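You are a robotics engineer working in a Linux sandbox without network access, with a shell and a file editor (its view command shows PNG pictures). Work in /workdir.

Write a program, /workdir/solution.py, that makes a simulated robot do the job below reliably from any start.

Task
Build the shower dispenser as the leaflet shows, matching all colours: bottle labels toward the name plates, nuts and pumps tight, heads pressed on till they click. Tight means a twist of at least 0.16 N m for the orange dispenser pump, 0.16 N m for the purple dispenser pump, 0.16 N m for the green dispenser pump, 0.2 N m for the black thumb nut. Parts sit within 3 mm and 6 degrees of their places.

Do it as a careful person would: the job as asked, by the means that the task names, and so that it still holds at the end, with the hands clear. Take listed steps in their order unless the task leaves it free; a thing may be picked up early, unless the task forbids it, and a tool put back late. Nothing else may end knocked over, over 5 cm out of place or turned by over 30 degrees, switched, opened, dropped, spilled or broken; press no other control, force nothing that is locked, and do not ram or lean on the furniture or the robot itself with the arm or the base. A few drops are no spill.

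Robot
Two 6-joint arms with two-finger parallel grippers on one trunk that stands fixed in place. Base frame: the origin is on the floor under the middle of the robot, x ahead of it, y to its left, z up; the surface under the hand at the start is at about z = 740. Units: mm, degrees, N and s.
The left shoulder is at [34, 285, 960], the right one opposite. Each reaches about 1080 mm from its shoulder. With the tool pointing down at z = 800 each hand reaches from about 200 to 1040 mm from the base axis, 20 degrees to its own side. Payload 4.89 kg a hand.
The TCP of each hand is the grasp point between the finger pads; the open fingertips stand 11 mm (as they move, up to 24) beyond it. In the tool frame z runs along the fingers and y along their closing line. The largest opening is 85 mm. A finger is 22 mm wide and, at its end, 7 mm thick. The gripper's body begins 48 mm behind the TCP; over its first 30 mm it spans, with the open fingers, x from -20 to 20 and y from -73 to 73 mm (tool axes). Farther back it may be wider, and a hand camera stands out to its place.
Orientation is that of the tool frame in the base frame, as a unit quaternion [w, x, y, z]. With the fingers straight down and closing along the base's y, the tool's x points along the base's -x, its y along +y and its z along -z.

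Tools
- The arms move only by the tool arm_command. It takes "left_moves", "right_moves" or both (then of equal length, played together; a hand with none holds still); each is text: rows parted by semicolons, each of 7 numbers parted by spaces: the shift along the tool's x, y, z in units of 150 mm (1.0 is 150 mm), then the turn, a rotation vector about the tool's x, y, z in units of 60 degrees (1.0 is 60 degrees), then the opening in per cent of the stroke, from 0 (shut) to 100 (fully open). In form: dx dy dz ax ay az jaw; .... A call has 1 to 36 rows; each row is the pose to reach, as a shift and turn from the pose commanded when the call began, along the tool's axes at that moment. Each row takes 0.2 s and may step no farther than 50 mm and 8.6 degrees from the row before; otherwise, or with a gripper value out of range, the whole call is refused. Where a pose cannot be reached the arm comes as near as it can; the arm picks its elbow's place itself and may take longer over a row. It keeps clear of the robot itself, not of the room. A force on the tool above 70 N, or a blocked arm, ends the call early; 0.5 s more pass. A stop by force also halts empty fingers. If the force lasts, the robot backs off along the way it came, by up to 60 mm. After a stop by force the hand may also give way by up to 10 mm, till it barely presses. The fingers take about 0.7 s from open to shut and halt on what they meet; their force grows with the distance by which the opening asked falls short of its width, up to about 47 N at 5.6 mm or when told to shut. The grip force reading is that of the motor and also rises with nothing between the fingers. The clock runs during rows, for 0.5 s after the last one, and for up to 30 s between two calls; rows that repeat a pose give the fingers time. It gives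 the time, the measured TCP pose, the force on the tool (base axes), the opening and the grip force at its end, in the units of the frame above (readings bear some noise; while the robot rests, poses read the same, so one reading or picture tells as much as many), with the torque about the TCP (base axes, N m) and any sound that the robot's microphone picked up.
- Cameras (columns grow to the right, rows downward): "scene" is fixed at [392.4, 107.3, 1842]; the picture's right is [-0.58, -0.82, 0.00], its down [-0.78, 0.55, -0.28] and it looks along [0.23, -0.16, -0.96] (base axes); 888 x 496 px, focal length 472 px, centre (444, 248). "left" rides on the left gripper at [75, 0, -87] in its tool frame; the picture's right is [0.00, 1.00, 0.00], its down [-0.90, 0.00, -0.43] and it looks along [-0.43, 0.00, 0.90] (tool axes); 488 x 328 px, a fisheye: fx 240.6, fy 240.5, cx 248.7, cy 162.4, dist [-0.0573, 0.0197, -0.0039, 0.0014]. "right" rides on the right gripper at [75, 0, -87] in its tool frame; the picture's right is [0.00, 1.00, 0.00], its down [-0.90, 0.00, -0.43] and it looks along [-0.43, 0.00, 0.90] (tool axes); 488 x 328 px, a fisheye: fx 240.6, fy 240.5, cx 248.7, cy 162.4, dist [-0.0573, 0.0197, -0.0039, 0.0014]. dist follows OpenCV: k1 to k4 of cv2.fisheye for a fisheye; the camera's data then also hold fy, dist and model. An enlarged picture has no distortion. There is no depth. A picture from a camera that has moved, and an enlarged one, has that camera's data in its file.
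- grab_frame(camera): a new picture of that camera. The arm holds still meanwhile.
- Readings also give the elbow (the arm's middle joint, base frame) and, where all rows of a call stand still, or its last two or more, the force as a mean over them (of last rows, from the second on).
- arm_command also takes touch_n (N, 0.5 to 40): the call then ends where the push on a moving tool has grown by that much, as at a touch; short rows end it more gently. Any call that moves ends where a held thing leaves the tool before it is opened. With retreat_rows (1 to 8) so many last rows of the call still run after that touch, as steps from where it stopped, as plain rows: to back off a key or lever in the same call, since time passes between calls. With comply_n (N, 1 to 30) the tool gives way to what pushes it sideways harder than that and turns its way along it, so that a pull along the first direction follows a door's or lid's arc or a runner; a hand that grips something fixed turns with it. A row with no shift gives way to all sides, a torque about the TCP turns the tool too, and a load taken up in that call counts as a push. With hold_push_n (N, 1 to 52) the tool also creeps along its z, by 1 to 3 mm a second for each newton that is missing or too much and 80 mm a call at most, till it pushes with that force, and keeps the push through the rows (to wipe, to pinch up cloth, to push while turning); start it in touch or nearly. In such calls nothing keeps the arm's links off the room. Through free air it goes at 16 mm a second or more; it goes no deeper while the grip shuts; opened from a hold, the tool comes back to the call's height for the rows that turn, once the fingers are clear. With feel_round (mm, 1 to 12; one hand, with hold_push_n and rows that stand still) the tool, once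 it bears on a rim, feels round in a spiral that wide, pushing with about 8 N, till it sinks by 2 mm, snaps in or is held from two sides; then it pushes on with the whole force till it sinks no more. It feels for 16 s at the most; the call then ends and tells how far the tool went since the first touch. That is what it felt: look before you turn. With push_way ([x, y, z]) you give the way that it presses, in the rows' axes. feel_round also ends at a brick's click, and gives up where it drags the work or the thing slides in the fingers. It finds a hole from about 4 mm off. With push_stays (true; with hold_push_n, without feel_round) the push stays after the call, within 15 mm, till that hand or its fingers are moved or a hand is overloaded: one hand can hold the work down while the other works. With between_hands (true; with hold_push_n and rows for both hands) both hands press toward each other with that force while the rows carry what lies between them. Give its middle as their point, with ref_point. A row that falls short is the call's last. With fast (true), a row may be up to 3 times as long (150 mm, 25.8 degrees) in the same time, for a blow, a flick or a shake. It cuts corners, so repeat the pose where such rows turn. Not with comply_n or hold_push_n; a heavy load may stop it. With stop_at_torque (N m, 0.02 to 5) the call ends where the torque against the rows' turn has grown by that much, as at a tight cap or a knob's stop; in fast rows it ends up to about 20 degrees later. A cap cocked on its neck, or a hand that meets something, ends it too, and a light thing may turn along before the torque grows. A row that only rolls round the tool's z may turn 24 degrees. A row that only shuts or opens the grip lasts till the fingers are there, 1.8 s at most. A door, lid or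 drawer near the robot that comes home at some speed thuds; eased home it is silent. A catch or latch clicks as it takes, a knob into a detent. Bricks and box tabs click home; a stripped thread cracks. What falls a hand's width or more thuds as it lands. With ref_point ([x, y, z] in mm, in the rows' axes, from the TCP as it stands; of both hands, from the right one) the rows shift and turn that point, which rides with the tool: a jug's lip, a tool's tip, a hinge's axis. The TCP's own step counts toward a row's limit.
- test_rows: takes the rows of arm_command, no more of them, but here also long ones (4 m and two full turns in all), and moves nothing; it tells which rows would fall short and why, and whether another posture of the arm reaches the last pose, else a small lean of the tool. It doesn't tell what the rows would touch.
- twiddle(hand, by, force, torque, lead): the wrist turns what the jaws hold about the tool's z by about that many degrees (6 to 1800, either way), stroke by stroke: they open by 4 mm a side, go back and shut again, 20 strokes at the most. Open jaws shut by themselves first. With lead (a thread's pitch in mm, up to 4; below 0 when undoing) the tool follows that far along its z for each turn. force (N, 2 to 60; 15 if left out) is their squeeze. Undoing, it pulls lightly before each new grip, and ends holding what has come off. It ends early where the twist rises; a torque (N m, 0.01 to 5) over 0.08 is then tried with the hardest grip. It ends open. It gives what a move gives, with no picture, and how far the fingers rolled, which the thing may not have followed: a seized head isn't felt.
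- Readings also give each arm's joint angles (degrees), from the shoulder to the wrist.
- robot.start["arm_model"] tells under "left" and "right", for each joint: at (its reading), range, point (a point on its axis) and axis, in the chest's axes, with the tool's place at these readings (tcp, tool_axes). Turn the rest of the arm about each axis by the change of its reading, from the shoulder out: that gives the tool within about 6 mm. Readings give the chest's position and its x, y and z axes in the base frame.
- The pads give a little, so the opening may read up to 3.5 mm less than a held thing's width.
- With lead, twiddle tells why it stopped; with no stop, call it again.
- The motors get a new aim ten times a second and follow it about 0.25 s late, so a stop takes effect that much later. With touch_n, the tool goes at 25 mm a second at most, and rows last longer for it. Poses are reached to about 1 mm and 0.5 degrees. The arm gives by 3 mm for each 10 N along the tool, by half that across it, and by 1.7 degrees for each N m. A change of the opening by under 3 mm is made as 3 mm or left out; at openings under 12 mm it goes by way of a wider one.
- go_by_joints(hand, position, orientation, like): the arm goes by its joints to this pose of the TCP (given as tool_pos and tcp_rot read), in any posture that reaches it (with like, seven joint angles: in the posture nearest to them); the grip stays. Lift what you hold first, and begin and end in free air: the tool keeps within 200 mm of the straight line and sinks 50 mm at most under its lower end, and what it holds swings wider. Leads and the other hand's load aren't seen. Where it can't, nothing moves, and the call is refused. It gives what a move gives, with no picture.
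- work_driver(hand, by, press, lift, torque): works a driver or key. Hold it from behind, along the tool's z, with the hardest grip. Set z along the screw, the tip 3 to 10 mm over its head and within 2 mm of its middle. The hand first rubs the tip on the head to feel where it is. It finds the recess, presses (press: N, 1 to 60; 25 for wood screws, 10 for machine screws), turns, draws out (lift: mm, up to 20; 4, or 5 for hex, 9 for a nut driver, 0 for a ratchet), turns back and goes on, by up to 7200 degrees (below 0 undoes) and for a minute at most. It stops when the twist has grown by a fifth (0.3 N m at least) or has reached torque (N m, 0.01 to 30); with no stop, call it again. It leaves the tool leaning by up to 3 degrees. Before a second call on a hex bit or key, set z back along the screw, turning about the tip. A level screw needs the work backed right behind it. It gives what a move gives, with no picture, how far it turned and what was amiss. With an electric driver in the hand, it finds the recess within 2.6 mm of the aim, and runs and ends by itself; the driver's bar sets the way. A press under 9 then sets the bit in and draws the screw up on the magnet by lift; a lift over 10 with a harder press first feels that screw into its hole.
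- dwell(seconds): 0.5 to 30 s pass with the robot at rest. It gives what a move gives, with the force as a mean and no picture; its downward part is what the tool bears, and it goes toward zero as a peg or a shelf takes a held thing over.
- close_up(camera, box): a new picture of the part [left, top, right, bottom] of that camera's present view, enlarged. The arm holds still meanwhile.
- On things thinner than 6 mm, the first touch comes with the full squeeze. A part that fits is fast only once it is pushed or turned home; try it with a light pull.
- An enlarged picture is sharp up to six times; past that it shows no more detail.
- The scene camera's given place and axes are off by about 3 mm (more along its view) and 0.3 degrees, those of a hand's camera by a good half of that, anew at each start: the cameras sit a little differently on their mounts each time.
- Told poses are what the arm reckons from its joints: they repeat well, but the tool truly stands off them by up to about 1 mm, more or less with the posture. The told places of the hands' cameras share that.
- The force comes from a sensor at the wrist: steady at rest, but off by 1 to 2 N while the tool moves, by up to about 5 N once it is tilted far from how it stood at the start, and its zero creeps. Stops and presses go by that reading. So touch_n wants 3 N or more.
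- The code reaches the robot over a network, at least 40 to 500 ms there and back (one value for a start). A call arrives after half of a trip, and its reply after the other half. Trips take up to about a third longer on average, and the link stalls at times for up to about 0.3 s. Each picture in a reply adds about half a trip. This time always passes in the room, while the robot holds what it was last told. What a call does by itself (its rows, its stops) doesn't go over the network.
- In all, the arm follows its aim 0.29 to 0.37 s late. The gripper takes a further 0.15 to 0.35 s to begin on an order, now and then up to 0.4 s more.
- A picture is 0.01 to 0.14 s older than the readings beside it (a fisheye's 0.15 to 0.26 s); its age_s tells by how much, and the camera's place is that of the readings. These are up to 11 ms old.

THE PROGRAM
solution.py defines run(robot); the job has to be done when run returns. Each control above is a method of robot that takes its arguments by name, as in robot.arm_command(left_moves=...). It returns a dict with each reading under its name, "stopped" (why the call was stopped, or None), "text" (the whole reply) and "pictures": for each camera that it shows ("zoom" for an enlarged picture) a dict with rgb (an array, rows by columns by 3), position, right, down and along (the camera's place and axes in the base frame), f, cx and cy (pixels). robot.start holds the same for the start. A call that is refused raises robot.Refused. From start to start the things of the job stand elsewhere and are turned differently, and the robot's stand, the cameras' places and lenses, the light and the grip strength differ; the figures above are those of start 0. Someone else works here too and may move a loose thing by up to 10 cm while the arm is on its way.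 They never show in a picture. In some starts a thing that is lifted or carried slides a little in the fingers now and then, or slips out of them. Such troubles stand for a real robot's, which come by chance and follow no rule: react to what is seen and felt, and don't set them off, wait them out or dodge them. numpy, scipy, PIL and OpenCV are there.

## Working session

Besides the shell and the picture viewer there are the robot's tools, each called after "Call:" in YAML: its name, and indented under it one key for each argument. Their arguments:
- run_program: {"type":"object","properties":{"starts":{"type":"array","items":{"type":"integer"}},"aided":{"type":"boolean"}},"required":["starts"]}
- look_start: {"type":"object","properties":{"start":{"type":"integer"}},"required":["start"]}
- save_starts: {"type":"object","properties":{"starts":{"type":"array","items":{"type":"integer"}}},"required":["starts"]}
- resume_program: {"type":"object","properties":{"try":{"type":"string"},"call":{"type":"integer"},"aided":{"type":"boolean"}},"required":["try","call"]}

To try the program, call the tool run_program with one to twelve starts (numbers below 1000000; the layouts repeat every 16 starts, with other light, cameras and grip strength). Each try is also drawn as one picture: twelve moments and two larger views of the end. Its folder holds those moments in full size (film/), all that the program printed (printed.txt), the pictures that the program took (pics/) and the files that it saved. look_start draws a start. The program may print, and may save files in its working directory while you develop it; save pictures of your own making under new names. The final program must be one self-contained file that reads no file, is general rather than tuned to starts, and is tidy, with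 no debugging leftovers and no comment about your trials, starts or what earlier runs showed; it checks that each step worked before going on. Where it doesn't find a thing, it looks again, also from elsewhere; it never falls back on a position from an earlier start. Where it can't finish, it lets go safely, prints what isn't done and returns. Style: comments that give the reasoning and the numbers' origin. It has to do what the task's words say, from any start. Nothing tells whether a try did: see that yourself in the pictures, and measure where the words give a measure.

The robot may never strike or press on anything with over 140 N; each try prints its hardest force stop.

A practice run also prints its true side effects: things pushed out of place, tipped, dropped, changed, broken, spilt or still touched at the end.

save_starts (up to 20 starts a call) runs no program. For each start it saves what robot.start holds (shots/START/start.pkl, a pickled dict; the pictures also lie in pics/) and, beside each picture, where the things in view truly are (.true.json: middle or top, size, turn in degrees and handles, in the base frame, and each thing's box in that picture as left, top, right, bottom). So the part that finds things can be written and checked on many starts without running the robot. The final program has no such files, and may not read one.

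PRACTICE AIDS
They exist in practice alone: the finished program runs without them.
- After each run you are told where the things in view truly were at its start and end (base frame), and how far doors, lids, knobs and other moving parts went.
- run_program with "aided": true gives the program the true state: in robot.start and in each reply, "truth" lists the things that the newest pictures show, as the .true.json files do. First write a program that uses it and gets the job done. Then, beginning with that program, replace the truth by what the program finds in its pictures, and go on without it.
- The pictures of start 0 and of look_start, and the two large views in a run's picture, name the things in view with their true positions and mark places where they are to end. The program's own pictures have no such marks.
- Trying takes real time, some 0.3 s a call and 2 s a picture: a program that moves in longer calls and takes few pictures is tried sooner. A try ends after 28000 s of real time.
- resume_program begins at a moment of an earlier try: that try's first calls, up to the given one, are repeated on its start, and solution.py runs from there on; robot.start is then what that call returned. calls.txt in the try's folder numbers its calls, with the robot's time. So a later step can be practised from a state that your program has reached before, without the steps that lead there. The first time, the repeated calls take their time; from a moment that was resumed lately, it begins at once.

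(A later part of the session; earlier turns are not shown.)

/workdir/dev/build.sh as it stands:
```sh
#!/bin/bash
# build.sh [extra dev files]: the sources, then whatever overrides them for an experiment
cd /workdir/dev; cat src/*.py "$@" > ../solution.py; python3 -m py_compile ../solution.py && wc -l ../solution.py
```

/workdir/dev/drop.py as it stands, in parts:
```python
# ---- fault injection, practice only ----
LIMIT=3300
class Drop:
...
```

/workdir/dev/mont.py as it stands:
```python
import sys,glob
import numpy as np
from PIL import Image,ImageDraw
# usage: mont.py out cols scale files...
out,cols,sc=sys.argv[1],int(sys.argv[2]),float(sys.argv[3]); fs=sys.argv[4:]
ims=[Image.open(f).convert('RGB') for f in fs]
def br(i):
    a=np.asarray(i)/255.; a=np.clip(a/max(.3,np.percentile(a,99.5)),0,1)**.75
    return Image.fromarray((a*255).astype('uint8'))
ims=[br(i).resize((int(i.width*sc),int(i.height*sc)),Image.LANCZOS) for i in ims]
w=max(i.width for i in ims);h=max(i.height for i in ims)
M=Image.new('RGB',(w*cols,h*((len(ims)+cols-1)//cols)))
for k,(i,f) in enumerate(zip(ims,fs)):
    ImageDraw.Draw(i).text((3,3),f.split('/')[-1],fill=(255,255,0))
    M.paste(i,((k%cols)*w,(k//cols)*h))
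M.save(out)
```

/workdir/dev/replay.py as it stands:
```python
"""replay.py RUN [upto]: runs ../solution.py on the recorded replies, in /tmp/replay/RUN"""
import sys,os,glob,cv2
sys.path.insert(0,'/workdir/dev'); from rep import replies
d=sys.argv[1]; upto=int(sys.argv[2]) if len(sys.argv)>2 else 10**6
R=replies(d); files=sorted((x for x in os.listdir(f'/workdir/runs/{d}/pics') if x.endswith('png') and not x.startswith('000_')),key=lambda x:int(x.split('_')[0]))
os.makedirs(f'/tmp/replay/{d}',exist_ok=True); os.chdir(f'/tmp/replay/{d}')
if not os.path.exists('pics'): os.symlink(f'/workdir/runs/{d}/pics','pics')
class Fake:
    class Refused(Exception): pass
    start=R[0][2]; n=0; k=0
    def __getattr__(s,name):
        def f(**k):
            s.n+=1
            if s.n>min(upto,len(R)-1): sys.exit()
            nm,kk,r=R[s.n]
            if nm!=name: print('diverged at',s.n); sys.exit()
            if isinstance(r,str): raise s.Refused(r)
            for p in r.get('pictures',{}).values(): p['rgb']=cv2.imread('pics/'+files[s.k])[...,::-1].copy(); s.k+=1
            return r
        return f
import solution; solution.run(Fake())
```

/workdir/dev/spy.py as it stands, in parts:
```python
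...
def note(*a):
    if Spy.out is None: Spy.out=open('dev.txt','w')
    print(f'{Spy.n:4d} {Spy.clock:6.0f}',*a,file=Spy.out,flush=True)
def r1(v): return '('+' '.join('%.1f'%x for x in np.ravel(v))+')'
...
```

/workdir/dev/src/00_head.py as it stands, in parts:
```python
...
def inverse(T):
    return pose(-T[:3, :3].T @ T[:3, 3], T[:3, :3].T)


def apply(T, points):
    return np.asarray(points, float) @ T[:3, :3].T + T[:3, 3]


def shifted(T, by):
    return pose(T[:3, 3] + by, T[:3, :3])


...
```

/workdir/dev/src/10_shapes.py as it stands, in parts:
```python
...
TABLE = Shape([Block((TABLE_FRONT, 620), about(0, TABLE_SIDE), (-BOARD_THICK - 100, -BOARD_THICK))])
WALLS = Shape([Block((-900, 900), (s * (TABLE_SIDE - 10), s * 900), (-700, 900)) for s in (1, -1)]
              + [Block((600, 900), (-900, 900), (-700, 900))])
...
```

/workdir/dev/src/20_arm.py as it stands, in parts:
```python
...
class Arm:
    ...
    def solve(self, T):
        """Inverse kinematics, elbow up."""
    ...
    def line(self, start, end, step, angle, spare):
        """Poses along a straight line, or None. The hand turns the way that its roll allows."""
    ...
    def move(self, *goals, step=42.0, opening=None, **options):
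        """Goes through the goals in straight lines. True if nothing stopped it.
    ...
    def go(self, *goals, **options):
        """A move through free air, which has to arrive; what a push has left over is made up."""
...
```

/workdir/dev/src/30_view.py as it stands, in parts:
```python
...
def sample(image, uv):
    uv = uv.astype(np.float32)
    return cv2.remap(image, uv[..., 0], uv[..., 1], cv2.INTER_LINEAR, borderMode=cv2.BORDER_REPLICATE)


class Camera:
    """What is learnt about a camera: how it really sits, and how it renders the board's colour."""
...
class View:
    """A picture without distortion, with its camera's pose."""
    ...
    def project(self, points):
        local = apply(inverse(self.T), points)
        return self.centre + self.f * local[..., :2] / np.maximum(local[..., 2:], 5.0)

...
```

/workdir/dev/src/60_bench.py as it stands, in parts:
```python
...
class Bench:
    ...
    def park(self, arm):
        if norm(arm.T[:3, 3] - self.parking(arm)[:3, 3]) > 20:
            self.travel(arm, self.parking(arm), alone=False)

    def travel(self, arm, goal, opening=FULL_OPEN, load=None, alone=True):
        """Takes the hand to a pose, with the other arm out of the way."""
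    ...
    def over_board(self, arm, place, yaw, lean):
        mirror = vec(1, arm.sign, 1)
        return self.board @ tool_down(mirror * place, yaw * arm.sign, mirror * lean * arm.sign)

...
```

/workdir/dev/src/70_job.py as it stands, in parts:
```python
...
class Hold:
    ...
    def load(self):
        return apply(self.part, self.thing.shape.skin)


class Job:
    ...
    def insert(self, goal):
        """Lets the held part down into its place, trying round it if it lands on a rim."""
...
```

```bash
cd /workdir/dev; ./build.sh; cat dry.py | head -70; timeout 500 python3 dry.py 3,9,10 2>&1 | tail -22
```

```text
2046 ../solution.py
"""Kinematic dry run of the planner on the true layouts."""
import sys,json,pickle,time,traceback,numpy as np
sys.path.insert(0,'/workdir')
import solution as S
from solution import *
from data import shape_of
TR=json.load(open('/workdir/dev/truth0.json'))
class R:
    class Refused(Exception): pass
def things(s,seed=0):
    rng=np.random.default_rng(seed); out=[]
    for t in TR[str(s)]:
        n=t['name']; sh=shape_of(n,S); c=vec(*t['centre'])
        if 'board' in n: B=upright((*c[:2],749)); continue
        if sh is BRACKET or sh is None: continue
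        col=n.split()[0] if n.split()[0] in COLOURS+('black',) else None
        yaw=t['yaw']-90
        if sh is BAR: yaw=0
        Rm=turn(yaw*Z)
        if t['tilt']>2:
            if sh is BOTTLE: Rm=turn((90 if c[1]>300 else rng.uniform(0,360))*Z)@turn(90*Y)@turn(90*rng.integers(4)*Z) if s in(3,6) else turn(rng.uniform(0,360)*Z)@turn(90*Y)@turn(90*rng.integers(4)*Z)
            else: Rm=turn(rng.uniform(0,360)*Z)@turn(t['tilt']*Y)@turn((rng.uniform(0,360) if t['tilt']<80 else 90)*Z)
        p=sh.points; th=Thing(sh,pose(c-Rm@((p.min(0)+p.max(0))/2),Rm),col)
        if t['tilt']>2:
            g=Obstacles([Thing(BOARD,B0(s)),Thing(TABLE,B0(s))]).gaps(th.points).min()
            th=th.at(shifted(th.T,-g*Z))
        out.append(th)
    for sh,col in KIT:
        if sh is HEAD and not any(t.shape is sh and t.colour==col for t in out): out.append(Thing(sh,upright(B[:3,3]+(178,-270,-9),rng.uniform(0,360)),col)); print('   (added hidden head)')
    return B,out
def B0(s): return upright((*[t for t in TR[str(s)] if 'board' in t['name']][0]['centre'][:2],749))
clock=[0]
def play(self,rows,**o):
    clock[0]+=len(rows)*.2+1
    self.T,self.jaw=rows[-1][0].copy(),rows[-1][1]; self.width=self.jaw if self.jaw>0 else W[0]; self.stopped=None; return True
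W=[0]
class V:
    def __init__(s,a): s.eye=(a.T@CAMERA)[:3,3]
    def behind(s,t): return s
Arm.play=play; Arm.look=lambda self,p:V(self)
def measure(self,arm,thing): self.study(arm,thing.points,thing); return thing
Bench.measure=measure
def pick(self,plan,listed):
    bench,(arm,thing,grip,opening,_)=self.bench,plan
    bench.travel(arm,backed_off(thing.T@grip.G,grip.back),opening); arm.go(thing.T@grip.G); bench.replace(listed,None); W[0]=grip.width; arm.set_jaw(0)
    self.hold=Hold(arm,thing,grip)
    a=yaw_and_lean(arm.T); b=yaw_and_lean(plan.goal@grip.G)
    if VERB or norm(a[1])>1 or norm(b[1])>1: print('     ',thing.colour,NAME[thing.shape],arm.side,'w',grip.width,'open',opening,'tip',np.round(apply(grip.G,tip_reach(grip.width)*Z),1),'yaw/lean %.0f %.0f -> %.0f %.0f'%(a[0],norm(a[1]),b[0],norm(b[1])),'tilt %.0f->%.0f'%(tilt_of(thing.T),tilt_of(plan.goal)))
NAME={BOTTLE:'bottle',SPACER:'spacer',BAR:'bar',NUT:'nut',PUMP:'pump',HEAD:'head'}
Job.pick=pick; Hold.watch=lambda self:None
def seat(self,arm,step):
    bench=self.bench; mate=bench.fitted.get(step.mate,bench.bracket); whole=step.shape in(BOTTLE,BAR)
    top=apply(bench.bracket.T,(*step.seat[:2,3],max(STUD_TOP,step.seat[2,3])-2))
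    bench.study(arm,mate.points if whole else ball(top,8),mate); return bench.bracket.T@step.seat
Job.measure_seat=seat
Job.insert=lambda self,goal:self.hold.arm.go(self.hold.tool_for(goal))
Job.lower=lambda self,goal,reach=0:self.hold.arm.go(self.hold.tool_for(goal))
def tw(s,*a,**k): s.hold.arm.text='rose to the torque'; return 100
Job.twiddle=tw; Job.push=staticmethod(lambda a,f:False)
def verify(self,step): w=self.bench.fitted[step.name]; self.bench.study(self.bench.nearest_arm(w.middle),w.points,w); return 0,0
Job.inspect=verify
VERB=len(sys.argv)>2
for s in map(int,sys.argv[1].split(',')):
    r=R(); r.start=pickle.load(open(f'/workdir/shots/{s}/start.pkl','rb')); clock[0]=0; t0=time.time()
    job=Job(r); b=job.bench; B,L=things(s)
    def bearings():
        b.board=B; b.bracket=Thing(BRACKET,B@pose(BRACKET_AT)); b.colours=COLOURS
        b.leaflet=find_leaflet(View(r.start['pictures']['scene'],Camera()),B)
        for arm in b.arms: arm.go(at_height(arm.T,max(arm.T[2,3],1040)),b.parking(arm))
        for arm in b.arms:
      purple bottle left w 22.5 open 38.5 tip [ -2.8  10.6 109. ] yaw/lean -90 15 -> -75 90 tilt 90->0
   done 14 clock 817 cpu 28
start 9 [585. -40.]
      purple bottle left w 44 open 60 tip [-13.    0.   70.5] yaw/lean -131 30 -> -0 60 tilt 90->0
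      purple head right w 21 open 37 tip [-3.   0.   3.5] yaw/lean 21 39 -> 180 0 tilt 39->0
   done 14 clock 823 cpu 33
start 10 [735. -40.]
      green bottle left w 44 open 60 tip [ 0.   3.9 63.5] yaw/lean -66 15 -> 90 15 tilt 0->0
      None spacer left w 15 open 31 tip [-3.8  1.  69.5] yaw/lean -15 15 -> -75 15 tilt 0->0
      black nut right w 26 open 42 tip [0.  0.  7.5] yaw/lean -41 17 -> -7 0 tilt 17->0
green head: there is no room to take it
green head: there is no room to take it
green head: there is no room to take it
green head: there is no room to take it
green head: there is no room to take it
green head: there is no room to take it
green head: there is no room to take it
green head: there is no room to take it
green head: there is no room to take it
green head: there is no room to take it
green head: there is no room to take it
   done 13 clock 847 cpu 26
```

```bash
cd /workdir/dev; for w in 735 715 705; do sed -i "s/^WALLS = Shape(\[Block((-900, 900), (s \* ([^)]*), s/WALLS = Shape([Block((-900, 900), (s * ($w), s/" ../solution.py; echo $w; timeout 500 python3 dry.py 10 2>&1 | tail -3; done; python3 mont.py /tmp/a.png 4 0.4 $(for i in 0 1 2 3 4 5 6 7 8 9 10 11 12 13 14 15; do ls ../shots/$i/pics/*scene.png | head -1; done)
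```

```text
735
      black nut right w 26 open 42 tip [0.  0.  7.5] yaw/lean -41 17 -> -7 0 tilt 17->0
      green head right w 35.3 open 51.3 tip [ 6.3 -2.9  9.8] yaw/lean -74 30 -> -75 30 tilt 0->0
   done 14 clock 854 cpu 23
715
      black nut right w 26 open 42 tip [0.  0.  7.5] yaw/lean -41 17 -> -7 0 tilt 17->0
      green head right w 35.3 open 51.3 tip [ 6.3 -2.9  9.8] yaw/lean -74 30 -> -75 30 tilt 0->0
   done 14 clock 854 cpu 23
705
      green head right w 35.3 open 51.3 tip [7.1 3.7 9.4] yaw/lean 121 30 -> 150 60 tilt 0->90
      green head right w 35.3 open 51.3 tip [ 7.1  0.  10.8] yaw/lean -30 45 -> -90 45 tilt 90->0
   done 14 clock 887 cpu 24
```

View /tmp/a.png

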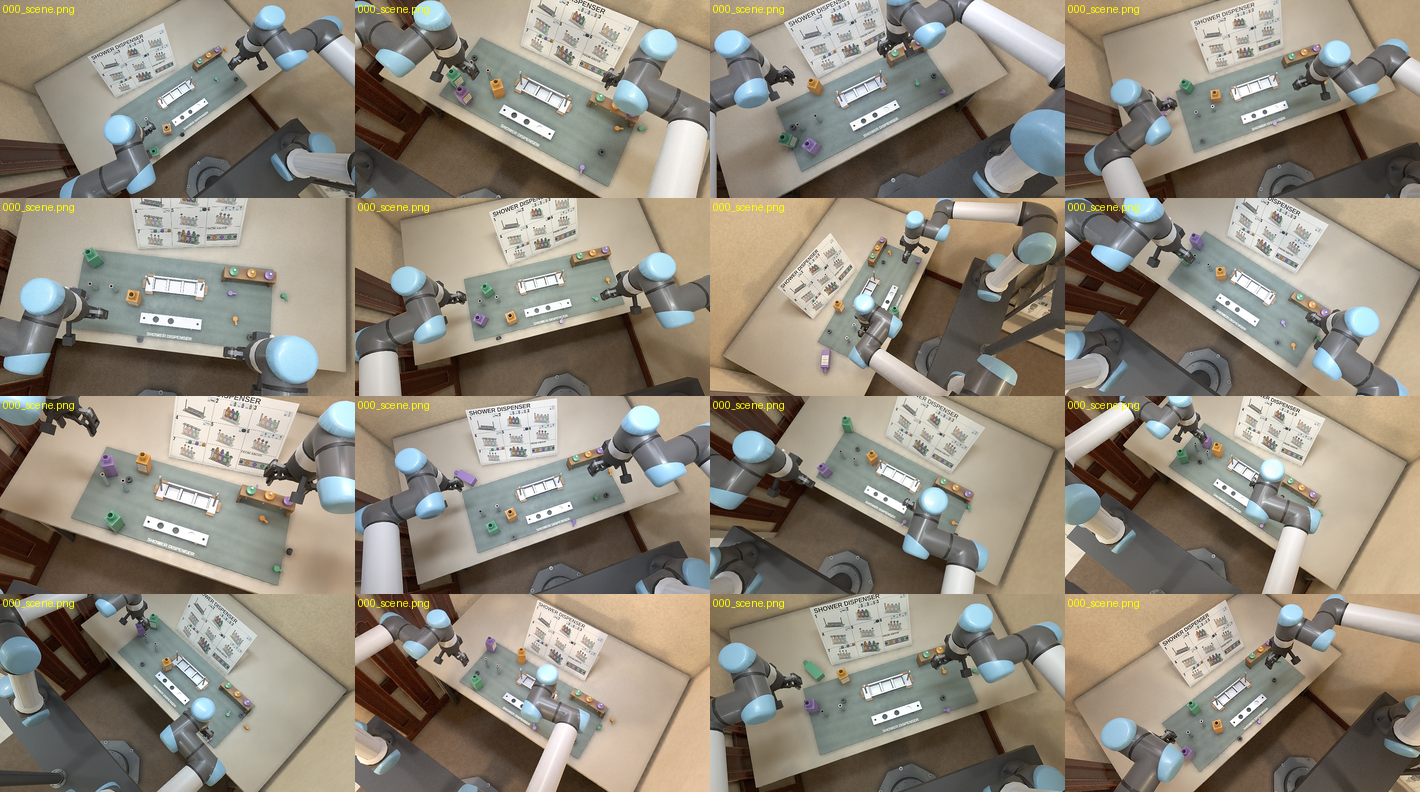

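```bash
cd /workdir/dev; cat > /tmp/t.py <<'E'
import sys,pickle,json; sys.path.insert(0,'/workdir'); from solution import *
TR=json.load(open('/workdir/dev/truth0.json')); rows=[]
for s in (7,12,13,10):
    st=pickle.load(open(f'/workdir/shots/{s}/start.pkl','rb')); v=View(st['pictures']['scene'],Camera())
    B=[t for t in TR[str(s)] if 'board' in t['name']][0]['centre']; row=[]
    for ys in (np.arange(900,600,-0.5),np.arange(-600,-900,-0.5)):
        x,y=np.meshgrid(np.arange(300,-700,-5.),ys,indexing='ij')
        im=sample(v.rgb,v.project(np.stack([x+B[0],y+B[1],0*x],-1))); im=(255*np.clip(im/np.percentile(im,98),0,1)**.6).astype('uint8')
        for k in range(0,600,100): cv2.line(im,(k,0),(k,12),(255,255,0)); cv2.line(im,(k,188),(k,200),(255,255,0)); cv2.putText(im,'%d'%ys[k],(k+2,12),0,.4,(255,255,0))
        row.append(im)
    rows.append(np.hstack(row))
cv2.imwrite('/tmp/a.png',np.vstack(rows)[...,::-1])
E
python3 /tmp/t.py
```

```text
(no output)
```

View /tmp/a.png

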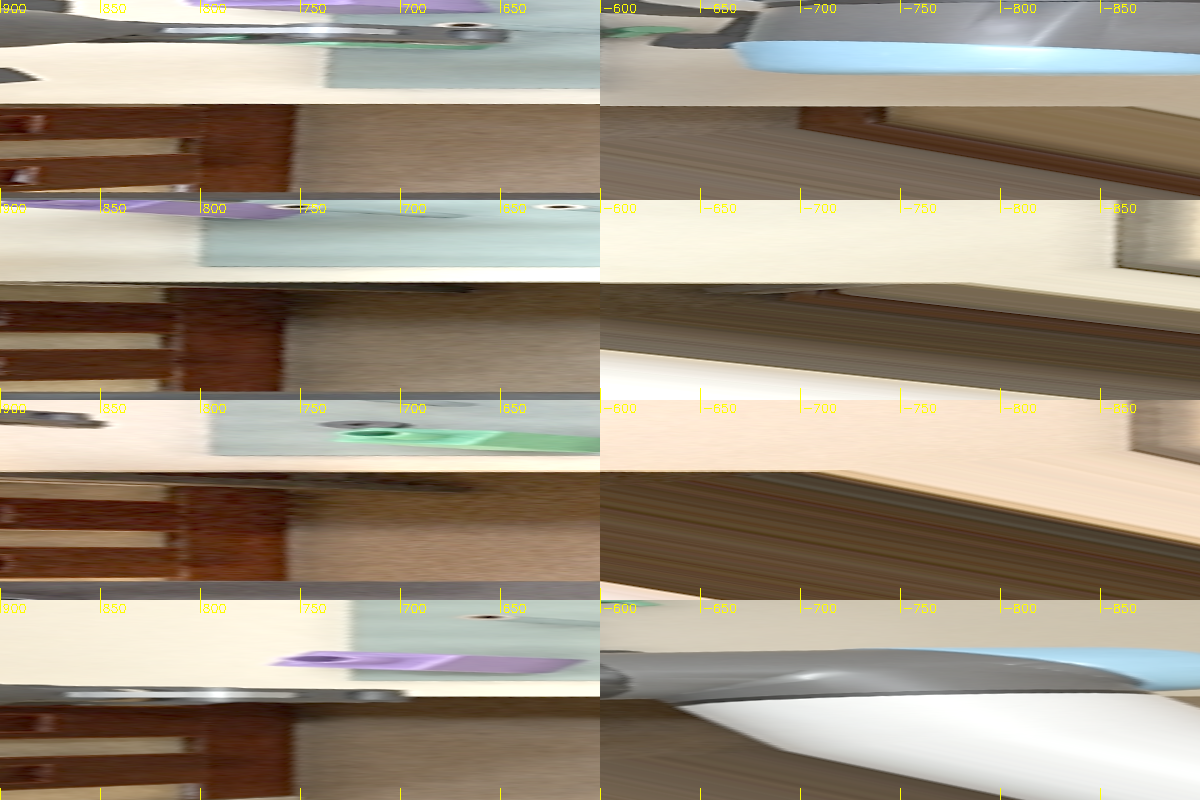

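```bash
cd /workdir/dev; cat >> drop.py <<'E'
_tb=Bench.take_bearings
def take_bearings(self):
    _tb(self)
    rng=np.random.default_rng(int(abs(self.robot.start['left_tool_pos'][0]*1000)))
    for arm in self.arms:
        x,z=rng.choice([-100,0,100]),rng.choice([170,230]); lean=rng.choice([0,25,45])
        T=self.over_board(arm,(x,470 if lean==0 else 380 if lean==25 else 300,z),0,(-lean,0,0))
        try:
            self.travel(arm,T)
            for k in range(22):
                ok=arm.move(shifted(T,6*k*arm.sign*Y+10*arm.sign*Y),step=3.0)
                ball_=apply(inverse(self.board),arm.solve(arm.T).balls[5])
                if not ok or 'leant' in arm.text or abs(ball_[1])>700: break
            note('WALL',arm.side,'lean',lean,r1(ball_),'leant' in arm.text,arm.stopped)
            arm.go(T); self.park(arm)
        except Trouble as e: note('WALL',e)
        arm.mishaps.clear()
Bench.take_bearings=take_bearings
E
sed -i 's/^LIMIT=3300/LIMIT=3400/' drop.py; sed -i 's/(s \* (TABLE_SIDE - 10), s \* 900)/(s * (TABLE_SIDE + 5), s * 900)/' src/10_shapes.py; ./build.sh spy.py hooks.py drop.py; timeout 200 python3 replay.py 011_start19 24; cat /tmp/replay/011_start19/dev.txt | cut -c1-200
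```

```text
2263 ../solution.py
  14     32 calibrate left level 748.49 -bracket (679.8 60.2 809.0) yaw 0.1 tilt 0.0 | err (-0.2 0.2 -0.0) dyaw 0.1 ttilt 0 cam (-1.8 -0.4 -1.7) (-2.3 2.8 -7.7)/10 sup 0.80 ('orange', 'purple', 'green
```

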